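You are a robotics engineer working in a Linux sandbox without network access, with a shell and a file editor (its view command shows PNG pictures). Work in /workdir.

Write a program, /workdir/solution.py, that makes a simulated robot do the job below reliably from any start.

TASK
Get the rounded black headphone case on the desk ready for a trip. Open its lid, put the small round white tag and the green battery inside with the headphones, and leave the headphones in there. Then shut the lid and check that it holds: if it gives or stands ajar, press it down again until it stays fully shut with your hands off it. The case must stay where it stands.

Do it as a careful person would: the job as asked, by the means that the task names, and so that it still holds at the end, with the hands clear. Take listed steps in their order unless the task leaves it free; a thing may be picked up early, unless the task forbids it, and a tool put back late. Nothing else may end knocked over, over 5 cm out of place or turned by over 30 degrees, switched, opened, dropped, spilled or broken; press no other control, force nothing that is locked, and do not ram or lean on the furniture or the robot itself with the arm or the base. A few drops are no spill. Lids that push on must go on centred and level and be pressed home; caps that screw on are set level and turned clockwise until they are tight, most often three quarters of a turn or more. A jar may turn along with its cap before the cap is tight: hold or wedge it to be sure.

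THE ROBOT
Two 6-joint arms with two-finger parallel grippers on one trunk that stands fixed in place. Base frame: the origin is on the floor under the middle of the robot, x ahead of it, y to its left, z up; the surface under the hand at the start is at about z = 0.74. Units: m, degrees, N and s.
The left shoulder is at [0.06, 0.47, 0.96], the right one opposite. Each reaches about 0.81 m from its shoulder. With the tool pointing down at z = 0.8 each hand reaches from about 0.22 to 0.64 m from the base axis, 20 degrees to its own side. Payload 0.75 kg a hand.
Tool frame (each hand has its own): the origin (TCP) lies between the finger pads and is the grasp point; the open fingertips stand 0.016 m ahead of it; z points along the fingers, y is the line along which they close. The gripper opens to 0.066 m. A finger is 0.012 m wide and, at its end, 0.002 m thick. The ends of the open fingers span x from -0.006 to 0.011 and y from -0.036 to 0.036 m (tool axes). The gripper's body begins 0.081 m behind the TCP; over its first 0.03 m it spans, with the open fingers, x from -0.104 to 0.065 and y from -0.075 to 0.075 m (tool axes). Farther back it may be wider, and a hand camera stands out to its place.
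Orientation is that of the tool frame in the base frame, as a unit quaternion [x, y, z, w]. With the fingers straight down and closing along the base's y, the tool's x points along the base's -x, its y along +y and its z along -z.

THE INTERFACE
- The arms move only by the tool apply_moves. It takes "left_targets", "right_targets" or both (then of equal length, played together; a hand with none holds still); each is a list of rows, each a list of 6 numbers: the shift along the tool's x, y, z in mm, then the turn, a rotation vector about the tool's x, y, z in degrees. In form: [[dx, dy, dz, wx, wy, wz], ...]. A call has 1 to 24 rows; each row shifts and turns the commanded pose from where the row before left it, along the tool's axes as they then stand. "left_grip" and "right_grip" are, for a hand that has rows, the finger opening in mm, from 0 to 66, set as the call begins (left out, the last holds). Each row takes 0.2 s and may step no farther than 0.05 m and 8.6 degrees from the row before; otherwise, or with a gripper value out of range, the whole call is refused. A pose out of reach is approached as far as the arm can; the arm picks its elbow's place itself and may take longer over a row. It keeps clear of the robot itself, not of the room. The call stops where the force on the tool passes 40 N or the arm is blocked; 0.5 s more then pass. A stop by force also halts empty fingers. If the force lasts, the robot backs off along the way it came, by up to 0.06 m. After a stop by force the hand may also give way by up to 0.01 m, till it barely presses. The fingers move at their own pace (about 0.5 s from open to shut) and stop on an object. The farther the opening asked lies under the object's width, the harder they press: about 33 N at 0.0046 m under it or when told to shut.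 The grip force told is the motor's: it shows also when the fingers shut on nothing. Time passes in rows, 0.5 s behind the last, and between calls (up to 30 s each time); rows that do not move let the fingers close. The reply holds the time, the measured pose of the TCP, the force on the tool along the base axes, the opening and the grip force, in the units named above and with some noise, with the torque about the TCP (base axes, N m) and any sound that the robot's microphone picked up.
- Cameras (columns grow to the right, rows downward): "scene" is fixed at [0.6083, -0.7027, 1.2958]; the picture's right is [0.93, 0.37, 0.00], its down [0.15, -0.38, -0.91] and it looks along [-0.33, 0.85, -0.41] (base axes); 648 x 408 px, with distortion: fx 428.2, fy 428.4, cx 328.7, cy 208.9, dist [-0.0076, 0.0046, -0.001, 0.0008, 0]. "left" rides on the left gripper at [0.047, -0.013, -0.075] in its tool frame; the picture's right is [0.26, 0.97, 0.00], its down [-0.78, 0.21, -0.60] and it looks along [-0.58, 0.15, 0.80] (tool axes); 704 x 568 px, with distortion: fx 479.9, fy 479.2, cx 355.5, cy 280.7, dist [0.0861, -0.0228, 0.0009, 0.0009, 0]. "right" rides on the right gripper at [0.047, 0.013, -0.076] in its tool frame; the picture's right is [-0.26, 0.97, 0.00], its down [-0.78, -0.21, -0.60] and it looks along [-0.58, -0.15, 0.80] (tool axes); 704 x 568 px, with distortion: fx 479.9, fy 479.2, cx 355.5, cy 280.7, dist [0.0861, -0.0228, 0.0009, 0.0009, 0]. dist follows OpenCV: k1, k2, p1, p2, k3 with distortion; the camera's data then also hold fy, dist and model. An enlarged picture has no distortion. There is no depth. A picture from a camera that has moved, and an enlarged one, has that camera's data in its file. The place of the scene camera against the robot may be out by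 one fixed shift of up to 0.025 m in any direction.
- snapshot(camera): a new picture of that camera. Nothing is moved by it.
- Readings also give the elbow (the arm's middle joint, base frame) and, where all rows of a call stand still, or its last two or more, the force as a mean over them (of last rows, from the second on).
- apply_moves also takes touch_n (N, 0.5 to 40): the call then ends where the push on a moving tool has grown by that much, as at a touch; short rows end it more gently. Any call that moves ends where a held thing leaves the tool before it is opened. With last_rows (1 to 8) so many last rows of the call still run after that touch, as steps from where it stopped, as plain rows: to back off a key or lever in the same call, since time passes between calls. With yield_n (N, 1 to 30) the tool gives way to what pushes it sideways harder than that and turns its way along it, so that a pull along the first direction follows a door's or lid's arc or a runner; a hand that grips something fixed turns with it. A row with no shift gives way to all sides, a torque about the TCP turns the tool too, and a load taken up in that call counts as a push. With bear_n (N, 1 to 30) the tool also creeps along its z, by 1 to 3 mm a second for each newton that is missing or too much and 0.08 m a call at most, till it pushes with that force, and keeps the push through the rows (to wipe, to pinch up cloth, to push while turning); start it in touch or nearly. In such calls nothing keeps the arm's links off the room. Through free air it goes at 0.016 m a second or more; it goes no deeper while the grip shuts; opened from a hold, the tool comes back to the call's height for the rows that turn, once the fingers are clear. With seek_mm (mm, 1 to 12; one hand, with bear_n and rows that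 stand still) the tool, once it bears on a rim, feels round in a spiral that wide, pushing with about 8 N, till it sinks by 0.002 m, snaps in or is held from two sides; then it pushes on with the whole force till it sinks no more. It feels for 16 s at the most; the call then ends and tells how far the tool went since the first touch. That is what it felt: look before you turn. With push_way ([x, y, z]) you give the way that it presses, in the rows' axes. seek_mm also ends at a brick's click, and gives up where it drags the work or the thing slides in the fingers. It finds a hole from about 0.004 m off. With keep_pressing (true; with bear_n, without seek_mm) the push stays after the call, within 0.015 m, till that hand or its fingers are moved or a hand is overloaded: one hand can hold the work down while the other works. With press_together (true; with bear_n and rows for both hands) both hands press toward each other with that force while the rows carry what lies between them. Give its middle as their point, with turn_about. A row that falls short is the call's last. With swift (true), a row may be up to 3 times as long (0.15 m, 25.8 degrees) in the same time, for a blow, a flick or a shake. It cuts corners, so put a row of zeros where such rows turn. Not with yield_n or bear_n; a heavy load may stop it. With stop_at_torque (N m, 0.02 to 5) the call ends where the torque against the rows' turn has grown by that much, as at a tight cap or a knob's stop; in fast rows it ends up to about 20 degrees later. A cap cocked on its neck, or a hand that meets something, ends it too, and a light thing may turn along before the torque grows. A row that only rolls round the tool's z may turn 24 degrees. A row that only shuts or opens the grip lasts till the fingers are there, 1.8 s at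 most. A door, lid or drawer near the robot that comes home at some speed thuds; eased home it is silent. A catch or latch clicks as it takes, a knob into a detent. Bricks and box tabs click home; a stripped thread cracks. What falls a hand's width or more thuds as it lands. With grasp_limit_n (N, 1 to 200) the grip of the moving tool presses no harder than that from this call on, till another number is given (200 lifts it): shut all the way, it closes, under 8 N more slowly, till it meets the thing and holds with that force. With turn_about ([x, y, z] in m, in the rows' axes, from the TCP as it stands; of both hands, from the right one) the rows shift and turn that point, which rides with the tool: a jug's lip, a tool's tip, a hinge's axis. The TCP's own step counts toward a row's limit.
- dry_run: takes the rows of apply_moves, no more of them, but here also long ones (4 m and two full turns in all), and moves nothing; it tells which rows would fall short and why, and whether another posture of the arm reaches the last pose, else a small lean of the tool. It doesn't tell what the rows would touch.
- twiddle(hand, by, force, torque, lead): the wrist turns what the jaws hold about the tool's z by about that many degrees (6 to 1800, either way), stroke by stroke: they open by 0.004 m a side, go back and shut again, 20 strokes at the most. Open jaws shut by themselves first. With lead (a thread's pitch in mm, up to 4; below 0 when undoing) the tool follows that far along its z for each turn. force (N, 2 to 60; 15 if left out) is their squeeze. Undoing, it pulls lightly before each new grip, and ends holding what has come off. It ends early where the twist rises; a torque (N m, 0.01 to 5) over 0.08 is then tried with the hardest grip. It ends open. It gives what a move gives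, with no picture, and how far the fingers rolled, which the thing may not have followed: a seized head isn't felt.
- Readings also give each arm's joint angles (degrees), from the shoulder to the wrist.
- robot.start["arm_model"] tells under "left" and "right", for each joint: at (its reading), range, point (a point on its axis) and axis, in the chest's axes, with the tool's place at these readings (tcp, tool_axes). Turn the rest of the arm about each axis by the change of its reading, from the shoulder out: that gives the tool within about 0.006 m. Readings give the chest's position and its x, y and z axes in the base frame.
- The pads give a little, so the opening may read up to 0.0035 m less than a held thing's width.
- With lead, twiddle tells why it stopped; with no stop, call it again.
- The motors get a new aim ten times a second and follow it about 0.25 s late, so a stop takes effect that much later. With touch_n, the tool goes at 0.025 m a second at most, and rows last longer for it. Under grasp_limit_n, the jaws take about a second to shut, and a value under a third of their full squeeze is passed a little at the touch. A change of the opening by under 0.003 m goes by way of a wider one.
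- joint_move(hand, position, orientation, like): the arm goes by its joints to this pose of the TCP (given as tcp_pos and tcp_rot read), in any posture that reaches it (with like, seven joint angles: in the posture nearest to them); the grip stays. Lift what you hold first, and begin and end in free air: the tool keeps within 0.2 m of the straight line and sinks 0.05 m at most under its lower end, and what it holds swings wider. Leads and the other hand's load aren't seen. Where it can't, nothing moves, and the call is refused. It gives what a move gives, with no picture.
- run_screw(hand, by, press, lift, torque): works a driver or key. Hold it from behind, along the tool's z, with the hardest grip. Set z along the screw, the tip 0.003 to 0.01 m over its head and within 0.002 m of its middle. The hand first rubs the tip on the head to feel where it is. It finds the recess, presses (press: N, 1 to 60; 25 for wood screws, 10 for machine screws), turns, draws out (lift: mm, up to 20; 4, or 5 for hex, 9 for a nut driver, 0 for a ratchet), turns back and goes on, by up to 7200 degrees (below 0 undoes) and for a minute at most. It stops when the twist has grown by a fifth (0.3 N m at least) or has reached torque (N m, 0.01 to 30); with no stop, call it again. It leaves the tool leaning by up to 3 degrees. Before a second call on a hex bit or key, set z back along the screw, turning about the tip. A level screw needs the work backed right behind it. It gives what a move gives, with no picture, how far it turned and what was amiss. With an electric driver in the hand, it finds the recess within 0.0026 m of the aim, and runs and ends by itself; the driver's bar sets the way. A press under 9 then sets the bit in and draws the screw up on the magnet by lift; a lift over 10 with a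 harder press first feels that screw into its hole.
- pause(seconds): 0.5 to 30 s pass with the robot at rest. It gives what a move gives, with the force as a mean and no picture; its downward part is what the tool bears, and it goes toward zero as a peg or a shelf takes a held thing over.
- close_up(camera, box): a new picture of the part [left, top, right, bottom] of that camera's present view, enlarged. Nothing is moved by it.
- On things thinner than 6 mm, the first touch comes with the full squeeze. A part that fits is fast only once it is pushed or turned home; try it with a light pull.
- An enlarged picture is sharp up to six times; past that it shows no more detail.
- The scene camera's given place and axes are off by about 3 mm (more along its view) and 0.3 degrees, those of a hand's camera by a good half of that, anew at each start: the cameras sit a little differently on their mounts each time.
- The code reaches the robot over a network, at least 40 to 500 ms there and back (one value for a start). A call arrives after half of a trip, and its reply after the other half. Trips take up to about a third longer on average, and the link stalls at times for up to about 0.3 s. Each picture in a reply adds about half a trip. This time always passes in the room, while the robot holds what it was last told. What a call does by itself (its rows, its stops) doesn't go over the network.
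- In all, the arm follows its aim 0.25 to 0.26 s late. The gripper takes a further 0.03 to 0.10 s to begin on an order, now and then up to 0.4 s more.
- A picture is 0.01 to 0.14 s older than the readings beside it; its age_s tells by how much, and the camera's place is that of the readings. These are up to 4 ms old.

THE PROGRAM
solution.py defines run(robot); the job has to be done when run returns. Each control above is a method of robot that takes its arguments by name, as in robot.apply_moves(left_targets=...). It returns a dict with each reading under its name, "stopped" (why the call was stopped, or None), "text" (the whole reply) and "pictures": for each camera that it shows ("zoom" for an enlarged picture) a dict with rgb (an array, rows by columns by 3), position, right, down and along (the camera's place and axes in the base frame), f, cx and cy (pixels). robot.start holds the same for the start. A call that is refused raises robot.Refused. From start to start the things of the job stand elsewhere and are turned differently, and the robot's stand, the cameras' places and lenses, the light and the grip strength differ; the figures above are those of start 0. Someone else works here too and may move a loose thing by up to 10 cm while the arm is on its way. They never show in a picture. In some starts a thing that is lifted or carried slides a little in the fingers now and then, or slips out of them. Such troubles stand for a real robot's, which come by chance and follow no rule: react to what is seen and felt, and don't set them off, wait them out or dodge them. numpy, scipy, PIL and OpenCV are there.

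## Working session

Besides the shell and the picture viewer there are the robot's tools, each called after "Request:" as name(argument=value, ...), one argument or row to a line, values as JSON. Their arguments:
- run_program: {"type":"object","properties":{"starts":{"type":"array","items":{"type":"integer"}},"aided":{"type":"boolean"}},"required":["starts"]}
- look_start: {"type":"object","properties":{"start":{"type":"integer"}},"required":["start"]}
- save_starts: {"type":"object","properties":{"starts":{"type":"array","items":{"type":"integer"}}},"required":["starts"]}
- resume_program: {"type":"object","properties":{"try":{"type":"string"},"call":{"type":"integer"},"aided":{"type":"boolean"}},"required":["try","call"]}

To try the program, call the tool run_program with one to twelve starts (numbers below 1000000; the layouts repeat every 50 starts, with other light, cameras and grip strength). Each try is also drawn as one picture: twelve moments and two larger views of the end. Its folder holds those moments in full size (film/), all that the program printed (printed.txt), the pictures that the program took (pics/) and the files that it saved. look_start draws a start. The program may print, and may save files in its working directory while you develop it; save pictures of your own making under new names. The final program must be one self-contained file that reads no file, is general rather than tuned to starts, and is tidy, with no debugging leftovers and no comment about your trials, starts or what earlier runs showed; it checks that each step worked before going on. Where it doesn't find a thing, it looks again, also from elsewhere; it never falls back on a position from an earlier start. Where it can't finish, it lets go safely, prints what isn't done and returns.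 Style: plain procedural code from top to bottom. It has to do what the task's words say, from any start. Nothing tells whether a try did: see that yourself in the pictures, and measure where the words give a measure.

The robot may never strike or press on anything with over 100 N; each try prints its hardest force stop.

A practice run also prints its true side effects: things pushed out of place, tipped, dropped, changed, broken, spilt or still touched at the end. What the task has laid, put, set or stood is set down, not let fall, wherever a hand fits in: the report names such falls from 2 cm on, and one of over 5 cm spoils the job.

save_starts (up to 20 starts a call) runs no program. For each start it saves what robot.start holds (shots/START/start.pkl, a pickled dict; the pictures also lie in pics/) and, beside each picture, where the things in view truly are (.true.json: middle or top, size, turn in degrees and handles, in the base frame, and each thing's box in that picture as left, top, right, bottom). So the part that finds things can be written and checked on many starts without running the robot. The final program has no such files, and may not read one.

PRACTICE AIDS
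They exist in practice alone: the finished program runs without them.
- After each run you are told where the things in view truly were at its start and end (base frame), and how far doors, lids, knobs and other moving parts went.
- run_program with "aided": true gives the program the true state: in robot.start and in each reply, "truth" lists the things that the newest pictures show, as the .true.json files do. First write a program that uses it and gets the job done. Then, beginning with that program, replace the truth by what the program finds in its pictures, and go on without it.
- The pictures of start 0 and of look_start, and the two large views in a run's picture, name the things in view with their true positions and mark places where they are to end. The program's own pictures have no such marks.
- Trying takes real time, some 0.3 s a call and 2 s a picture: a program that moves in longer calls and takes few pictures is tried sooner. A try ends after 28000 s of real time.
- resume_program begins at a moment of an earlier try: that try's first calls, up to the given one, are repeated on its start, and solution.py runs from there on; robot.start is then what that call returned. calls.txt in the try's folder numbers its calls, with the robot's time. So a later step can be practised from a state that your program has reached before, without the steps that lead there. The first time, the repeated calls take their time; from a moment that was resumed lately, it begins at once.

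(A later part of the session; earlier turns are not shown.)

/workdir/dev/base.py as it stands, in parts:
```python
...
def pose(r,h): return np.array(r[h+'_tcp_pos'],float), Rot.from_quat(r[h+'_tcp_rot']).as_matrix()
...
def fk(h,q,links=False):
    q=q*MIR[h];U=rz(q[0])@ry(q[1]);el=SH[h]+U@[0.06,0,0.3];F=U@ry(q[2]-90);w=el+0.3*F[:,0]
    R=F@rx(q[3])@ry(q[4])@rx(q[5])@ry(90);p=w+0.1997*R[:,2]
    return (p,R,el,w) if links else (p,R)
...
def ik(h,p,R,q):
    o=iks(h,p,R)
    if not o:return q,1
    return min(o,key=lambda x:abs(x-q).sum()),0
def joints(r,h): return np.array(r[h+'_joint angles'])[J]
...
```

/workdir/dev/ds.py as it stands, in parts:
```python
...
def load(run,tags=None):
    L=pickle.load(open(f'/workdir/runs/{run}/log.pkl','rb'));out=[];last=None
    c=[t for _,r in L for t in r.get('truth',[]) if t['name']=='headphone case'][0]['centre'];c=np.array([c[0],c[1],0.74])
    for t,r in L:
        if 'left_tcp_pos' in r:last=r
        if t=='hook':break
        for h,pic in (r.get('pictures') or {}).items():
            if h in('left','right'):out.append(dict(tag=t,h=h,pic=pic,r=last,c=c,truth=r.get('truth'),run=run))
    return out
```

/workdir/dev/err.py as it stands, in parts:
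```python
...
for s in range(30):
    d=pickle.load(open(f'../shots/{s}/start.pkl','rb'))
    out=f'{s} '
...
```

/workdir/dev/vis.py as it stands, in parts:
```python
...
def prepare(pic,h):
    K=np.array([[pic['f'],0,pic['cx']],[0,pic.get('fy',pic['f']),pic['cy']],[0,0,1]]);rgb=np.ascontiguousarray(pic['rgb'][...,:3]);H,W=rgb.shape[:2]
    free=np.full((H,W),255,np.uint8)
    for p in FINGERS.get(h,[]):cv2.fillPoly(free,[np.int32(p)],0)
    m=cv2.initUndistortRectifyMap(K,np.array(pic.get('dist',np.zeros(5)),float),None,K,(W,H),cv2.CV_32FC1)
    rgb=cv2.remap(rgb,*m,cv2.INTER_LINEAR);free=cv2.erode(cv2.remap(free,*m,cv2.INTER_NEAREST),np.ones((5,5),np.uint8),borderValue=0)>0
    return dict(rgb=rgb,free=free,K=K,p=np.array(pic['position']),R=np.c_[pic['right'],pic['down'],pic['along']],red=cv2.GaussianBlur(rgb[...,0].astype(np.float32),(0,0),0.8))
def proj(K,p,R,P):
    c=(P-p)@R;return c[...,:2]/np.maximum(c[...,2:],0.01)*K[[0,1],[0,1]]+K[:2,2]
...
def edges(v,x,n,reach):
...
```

View /workdir/pics/m.png

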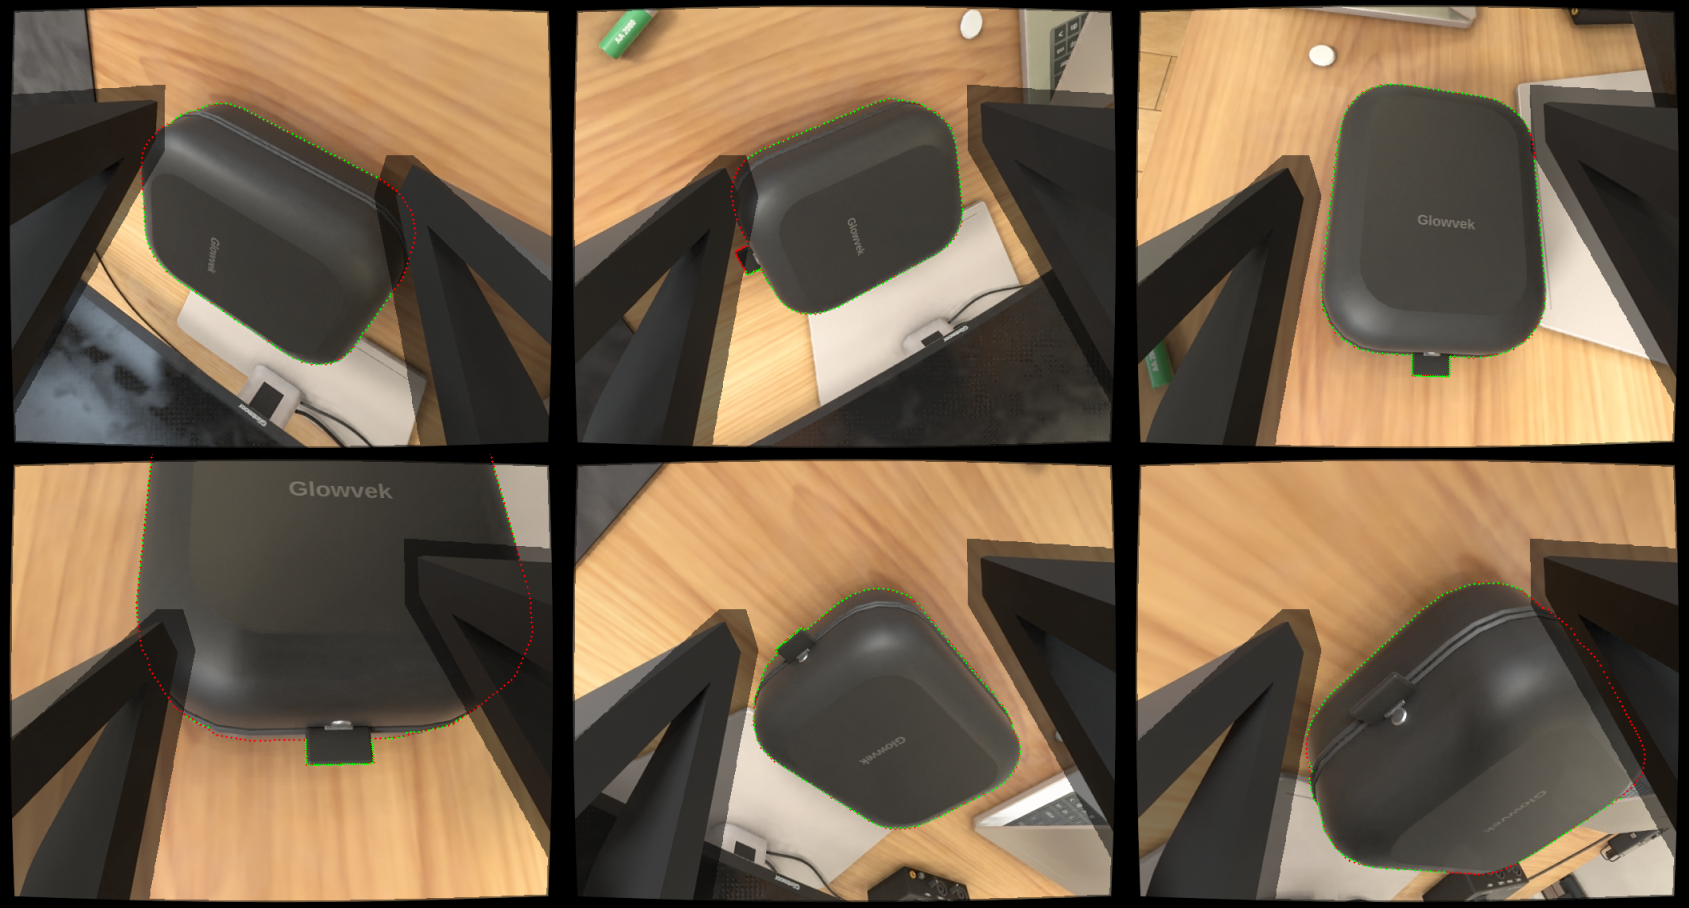

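```bash
cd /workdir/dev; cat > f5.py <<'E'
from base import *
np.set_printoptions(precision=2,suppress=True,linewidth=220)
def grav(h,q):
    def E(q):
        p,R,el,w=fk(h,q,True);return 1.0*el[2]+1.0*w[2]+0.8*(p-0.1*R[:,2])[2]
    return np.array([(E(q+d)-E(q))/np.radians(0.01) for d in np.eye(6)*0.01])*9.81
rows=[]
for n,s in enumerate((1,2,3,4,7,8)):
    L=pickle.load(open(f'../runs/012_start{s}/log.pkl','rb'));prev={h:joints(L[0][1],h) for h in('left','right')}
    for t,r in L:
        if 'cmd' not in r or t in('hook','pop'):continue
        for h in prev:
            q=joints(r,h)
            if abs(q-prev[h]).max()<1:continue
            qc=ik(h,*r['cmd'][h],q)[0];g=grav(h,q);rows.append((s,h,q-prev[h],qc-q,g))
            if s in(1,8):print(s,h[0],t[:4].ljust(4),'dq',np.round(q-prev[h]).astype(int),'lag',qc-q,'g',g[1:5].round(1))
            prev[h]=q
for j in range(6):
    A=np.array([[1,np.sign(d[j]),g[j],abs(g[j])*np.sign(d[j]),l[j]] for s,h,d,l,g in rows if abs(d[j])>2])
    x=np.linalg.lstsq(A[:,:4],A[:,4],rcond=None)[0];print(j,len(A),x,(A[:,4]-A[:,:4]@x).std().round(2))
E
python3 f5.py
```

```text
1 l L1   dq [-11   4  12  20 -33 -14] lag [ 0.04  0.34  0.91  0.04 -0.7  -0.26] g [-10.1  -5.5   0.3  -0.2]
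1 l L2   dq [   8    3    7  -62  -14 -128] lag [ 0.28  0.46  0.57 -0.44 -0.07  0.2 ] g [-10.5  -5.5  -0.5  -0.2]
1 l L3   dq [ -2  -8  22  57 -24 128] lag [-0.07 -1.47  0.42 -0.29 -0.44  0.56] g [-9.2 -5.2  0.1 -0.4]
1 l home dq [ -3 -16 -16 -13  64   5] lag [ 0.07 -0.96 -0.86 -0.59  0.55  0.37] g [-7.  -5.2  0.   0. ]
1 r R1   dq [-18   0  18  26 -34 -25] lag [ 0.1   0.33  0.64  0.08 -0.45 -0.04] g [-8.5 -5.5  0.3 -0.2]
1 r R2   dq [-17   9   7  44 -15  21] lag [-0.05  0.45  0.1  -0.49 -0.59  0.69] g [-9.5 -5.2  0.5  0.1]
1 r R3   dq [ -4  14   4  12  -3 -16] lag [-0.36  0.13  0.7  -0.04 -0.51 -0.32] g [-10.3  -4.3   0.5   0.3]
1 r R4   dq [ 13 -15 -13 -73  27 -72] lag [ 0.42 -1.41 -0.63 -0.56  0.09  0.16] g [-9.3 -5.2  0.1  0. ]
1 r R5   dq [-11  18  -3  21 -10 -22] lag [-0.02  0.38 -0.59 -0.26 -0.36  0.26] g [-10.9  -4.7   0.3   0.1]
1 r pre  dq [ -5   2  23  68 -16 -84] lag [-0.28  0.28  0.79  0.58 -0.57 -0.81] g [-9.9 -3.5  0.4  0.5]
1 r pre2 dq [ 0  8 -1  5  0 -7] lag [-0.28  0.38 -0.16  0.39 -0.04 -0.86] g [-10.1  -3.    0.3   0.6]
1 l L3   dq [  3  14  16  13 -63  -4] lag [ 0.03  1.03  0.32  0.51 -0.54 -0.24] g [-9.  -5.3  0.1 -0.4]
1 r L3   dq [ 3 -6 -2 -2 -2 10] lag [ 0.01 -1.84  0.41 -0.13 -0.19 -0.25] g [-10.2  -3.7   0.4   0.5]
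8 l L1   dq [-11  26 -25  19 -18  -9] lag [-0.04  0.43 -0.17  0.06 -0.45 -0.12] g [-12.1  -5.3   0.2  -0.2]
8 l L2   dq [   7    0   12  -58  -19 -142] lag [ 0.08 -0.52  0.64 -0.24 -0.2   0.05] g [-12.4  -5.6  -0.5  -0.2]
8 l L3   dq [ -2 -13  32  51 -25 139] lag [-0.11 -1.78  0.34 -0.   -0.12  0.37] g [-11.   -5.4   0.1  -0.4]
8 l home dq [ -2 -31   5 -13  56   4] lag [-0.24 -0.73  0.01 -0.25  0.67  0.04] g [-6.8 -5.2  0.   0. ]
8 r R1   dq [-17  12   3  27 -26 -23] lag [ 0.01  0.21  0.68  0.24 -0.35 -0.18] g [-8.7 -5.4  0.3 -0.1]
8 r R2   dq [-16  13   1  39 -11  30] lag [ 0.03  0.07  0.37 -0.02 -0.69  0.35] g [-10.2  -5.2   0.6   0.1]
8 r R3   dq [ -4  14   2   8  -5 -13] lag [-0.3  -0.21  0.93 -0.07 -0.42 -0.11] g [-11.   -4.5   0.5   0.3]
8 r R4   dq [ 12 -16  -9 -66  23 -84] lag [ 0.27 -1.91 -0.47 -0.49  0.09 -0.25] g [-9.9 -5.2  0.1  0. ]
8 r R5   dq [ -9  20  -8  19  -6 -17] lag [-0.24  0.2  -0.76 -0.08  0.04 -0.06] g [-11.6  -4.8   0.3   0.1]
8 r pre  dq [ -6   1  24  59 -19 -74] lag [-0.25  0.06  0.91  0.44 -0.61 -0.34] g [-10.7  -3.8   0.4   0.5]
8 r pre2 dq [ 0  7 -1  4  0 -6] lag [-0.15  0.22 -0.15  0.4  -0.28 -0.65] g [-10.8  -3.4   0.4   0.5]
8 l L3   dq [  2  28  -4  12 -56  -4] lag [-0.01  0.82 -0.66  0.3  -0.22 -0.23] g [-10.8  -5.5   0.1  -0.4]
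8 r L3   dq [ 4 -6 -2  0 -1  9] lag [-0.2  -2.15  0.82 -0.06  0.3  -0.37] g [-10.9  -4.    0.4   0.5]
0 64 [0.   0.13 0.   0.  ] 0.16
1 69 [ 0.73 -0.2   0.14  0.13] 0.21
2 63 [ 2.02 -0.97  0.39  0.28] 0.29
3 75 [-0.21  0.37  0.6  -1.03] 0.23
4 67 [-0.08  0.31 -0.07  0.15] 0.25
5 74 [-0.01  0.19  0.    0.  ] 0.33
```

```bash
cd /workdir/dev; cat > f6.py <<'E'
from vis import *;from ds import *
from base import pose
np.set_printoptions(precision=1,suppress=True,linewidth=200)
ims=[]
for s in (1,2,3,4,7,8):
    D=load(f'012_start{s}');row=[]
    for h in('right','left'):
        V=[prepare(d['pic'],h) for d in D if d['h']==h];im=np.max([v['rgb'] for v in V],0).copy()
        d=[d for d in D if d['h']==h][0];p,R=pose(d['r'],h);v=V[0];m=R.T@(v['p']-p);M=R.T@v['R']
        if s in(1,2):print(h,m*1000,(M*1000).round().tolist(),d['r'][h+'_finger_gap'])
        for y in(-1,1):
            for x in(-.005,.005):cv2.circle(im,tuple(np.int32(proj(v['K'],m,M,np.array([x,y*.033,.016])).round())),2,(255,0,0),-1)
        row.append(im[90:330,130:590])
    ims.append(np.hstack(row))
cv2.imwrite('../pics/m.png',np.hstack([np.vstack(ims[:3]),np.vstack(ims[3:])])[...,::-1])
E
python3 f6.py
```

```text
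right [ 47.7  13.3 -75.4] [[-256.0, -776.0, -576.0], [967.0, -205.0, -153.0], [1.0, -596.0, 803.0]] 0.066
left [ 47.8 -12.1 -75.2] [[255.0, -776.0, -577.0], [967.0, 204.0, 153.0], [-1.0, -597.0, 803.0]] 0.0659
right [ 46.1  13.9 -75.6] [[-257.0, -776.0, -576.0], [966.0, -206.0, -153.0], [0.0, -596.0, 803.0]] 0.066
left [ 46.7 -11.7 -75.2] [[255.0, -776.0, -577.0], [967.0, 204.0, 152.0], [0.0, -597.0, 803.0]] 0.0659
```

View /workdir/pics/m.png

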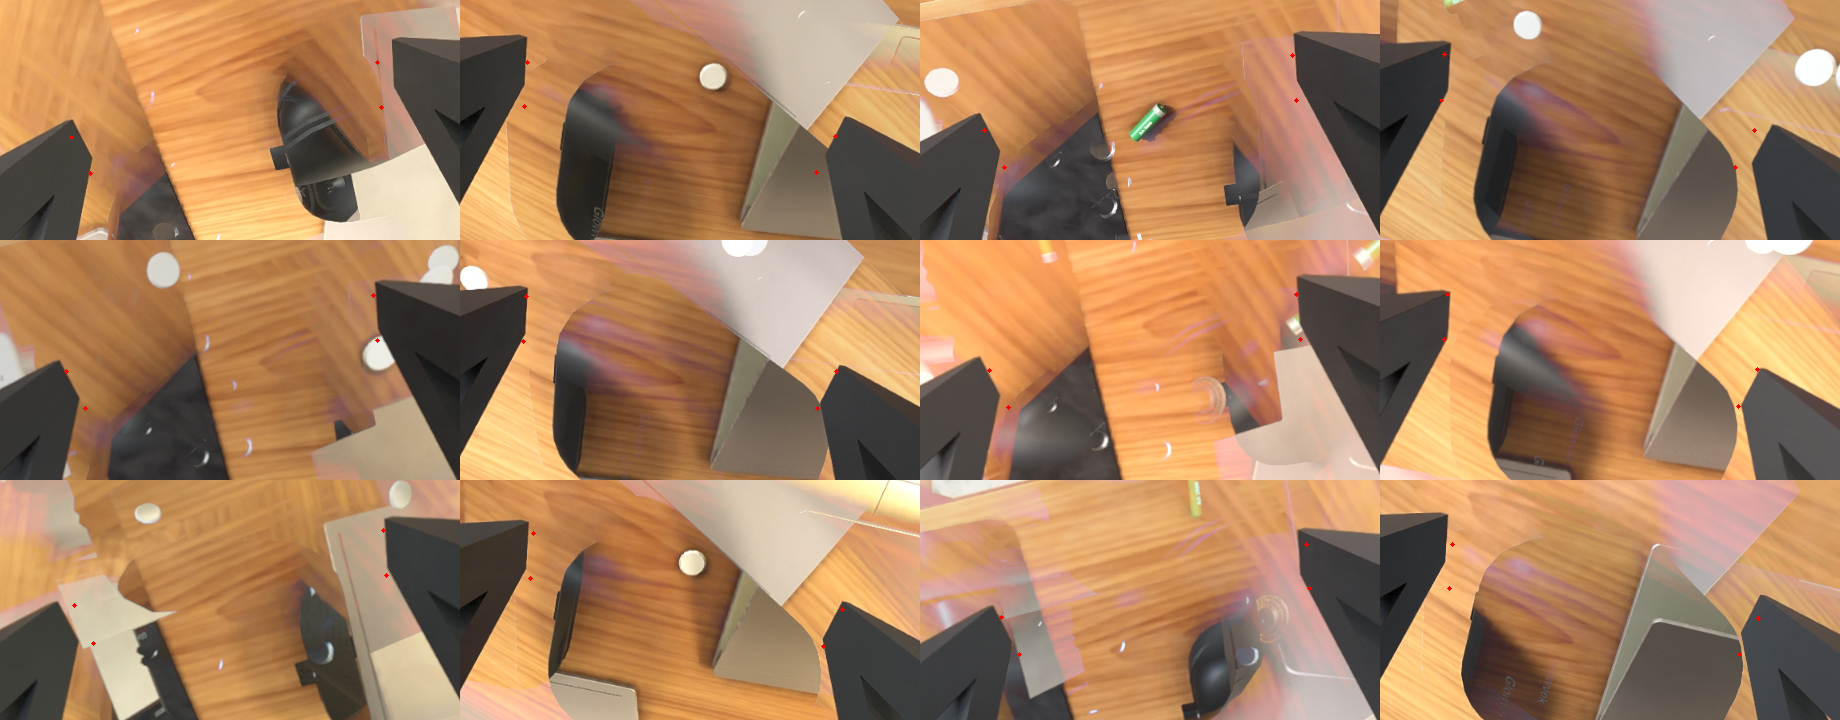

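```bash
cd /workdir/dev; cat > f7.py <<'E'
from vis import *;import pickle
from base import pose
from scipy.optimize import least_squares
np.set_printoptions(precision=2,suppress=True,linewidth=200)
for h,sg in(('right',1),('left',-1)):
    V=[];ms=[];Ms=[]
    for s in range(30):
        d=pickle.load(open(f'../shots/{s}/start.pkl','rb'));v=prepare(d['pictures'][h],'');p,R=pose(d,h);V.append(v);ms.append(R.T@(v['p']-p));Ms.append(R.T@v['R'])
    m=np.mean(ms,0);M=np.mean(Ms,0);print(h,m*1000,np.std(ms,0)*1000,np.round(M,4).tolist())
    # finger silhouettes: polylines in the tool frame
    def model(g):
        x0,x1,k0,k1,k2=g;X=[];T=[]
        for y in(-1,1):
            P=np.array([[x0-k0*.02,y*.033,-.004],[x0,y*.033,.016],[x1,y*.033,.016],[x1,y*.035,.016],[x1+k1*.02,y*(.035+k2*.02),-.004]])
            for i in(0,1,3):
                for f in np.linspace(.15,.85,8):X.append(P[i]*(1-f)+P[i+1]*f);T.append((P[i+1]-P[i])*y)
        return np.array(X),np.array(T)
    g=np.array([-.004,.007,.1,.25,.3]);dm=np.zeros((30,3));K=V[0]['K']
    for reach in(20,12,6,4,3):
        X,T=model(g);E=[]
        for v,a in zip(V,dm):
            u=proj(K,m+a,M,X);t=proj(K,m+a,M,X+T*.01)-u;n=np.c_[-t[:,1],t[:,0]]/np.linalg.norm(t,axis=1)[:,None]
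            d,ok,_=edges(v,u,n,reach);E.append((u+d[:,None]*n,n,ok))
        def res(z):
            X,_=model(z[:5]);return np.concatenate([(((proj(K,m+a/1000,M,X)-e)*n).sum(1))[ok] for a,(e,n,ok) in zip(z[5:].reshape(-1,3),E)]+[z[5:]/1.5])
        o=least_squares(res,np.r_[g,dm.ravel()*1000],loss='soft_l1',x_scale='jac',max_nfev=10);g=o.x[:5];dm=o.x[5:].reshape(-1,3)/1000
    print(g*[1e3,1e3,1,1,1],'n',np.mean([e[2].sum() for e in E]),'med',np.median(abs(o.fun)),'true std',dm.std(0)*1000,'corr',[np.corrcoef(dm[:,i],np.array(ms)[:,i])[0,1].round(2) for i in range(3)])
    print((dm[[1,2,3,4,7,8]]*1000).round(1).tolist());print(((np.array(ms)-m)[[1,2,3,4,7,8]]*1000).round(1).tolist())
E
python3 f7.py
```

```text
right [ 47.14  12.34 -75.7 ] [1.17 1.01 0.17] [[-0.2564, -0.7753, -0.5773], [0.9666, -0.2056, -0.1531], [-0.0, -0.5972, 0.8021]]
[-1.87  8.33  0.09  0.2   0.44] n 11.466666666666667 med 0.11920517995417018 true std [1.34 1.07 2.39] corr [np.float64(-0.11), np.float64(0.37), np.float64(0.14)]
[[-0.3, -1.7, 1.2], [-0.7, 0.2, -0.2], [-0.8, -0.4, -0.1], [-1.8, 1.1, -0.4], [-1.3, 0.8, -0.1], [0.3, 1.1, -0.0]]
[[0.5, 1.0, 0.3], [-1.1, 1.5, 0.1], [-1.3, -0.6, -0.3], [-1.2, 1.9, 0.3], [-1.0, 0.8, -0.1], [1.6, -0.5, 0.2]]
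left [ 47.11 -12.63 -75.31] [0.74 0.66 0.16] [[0.256, -0.7754, -0.5773], [0.9667, 0.2051, 0.1531], [-0.0003, -0.5973, 0.802]]
[-2.83  6.85  0.09  0.72 -1.1 ] n 2.966666666666667 med 0.10342744665781634 true std [0.55 0.46 0.32] corr [np.float64(0.12), np.float64(0.16), np.float64(0.24)]
[[-0.0, 0.0, 0.0], [0.6, 0.3, 0.1], [-0.8, 0.7, -0.3], [-0.3, 0.5, -0.2], [-0.0, 0.0, 0.0], [-1.2, -0.5, -0.1]]
[[0.7, 0.5, 0.1], [-0.5, 0.9, 0.1], [-1.1, -0.4, -0.1], [-0.6, 1.2, -0.0], [-0.7, 0.6, -0.2], [0.9, -0.1, 0.1]]
```

```bash
cd /workdir/dev; sed -i 's/n=np.c_\[-t\[:,1\],t\[:,0\]\]/n=-np.c_[-t[:,1],t[:,0]]/' f7.py; python3 f7.py
```

```text
right [ 47.14  12.34 -75.7 ] [1.17 1.01 0.17] [[-0.2564, -0.7753, -0.5773], [0.9666, -0.2056, -0.1531], [-0.0, -0.5972, 0.8021]]
[-1.94  7.95  0.21  0.2   0.45] n 24.833333333333332 med 0.17281179045303469 true std [1.89 1.21 1.82] corr [np.float64(-0.14), np.float64(0.15), np.float64(0.15)]
[[-0.2, -1.1, 0.2], [-1.0, 1.4, 1.1], [-2.2, 0.1, 3.6], [-2.0, 1.1, -0.5], [-1.9, 0.9, 0.9], [2.0, 0.4, -1.7]]
[[0.5, 1.0, 0.3], [-1.1, 1.5, 0.1], [-1.3, -0.6, -0.3], [-1.2, 1.9, 0.3], [-1.0, 0.8, -0.1], [1.6, -0.5, 0.2]]
left [ 47.11 -12.63 -75.31] [0.74 0.66 0.16] [[0.256, -0.7754, -0.5773], [0.9667, 0.2051, 0.1531], [-0.0003, -0.5973, 0.802]]
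[-2.    7.91  0.21  0.19  0.49] n 33.9 med 0.14305811482838496 true std [1.36 0.9  1.8 ] corr [np.float64(0.06), np.float64(-0.08), np.float64(0.3)]
[[-1.4, 0.8, 0.6], [1.1, 0.7, -0.1], [0.0, 0.6, -0.0], [-1.1, -0.3, 2.6], [1.6, 0.2, -0.1], [-1.0, 1.2, -1.2]]
[[0.7, 0.5, 0.1], [-0.5, 0.9, 0.1], [-1.1, -0.4, -0.1], [-0.6, 1.2, -0.0], [-0.7, 0.6, -0.2], [0.9, -0.1, 0.1]]
```

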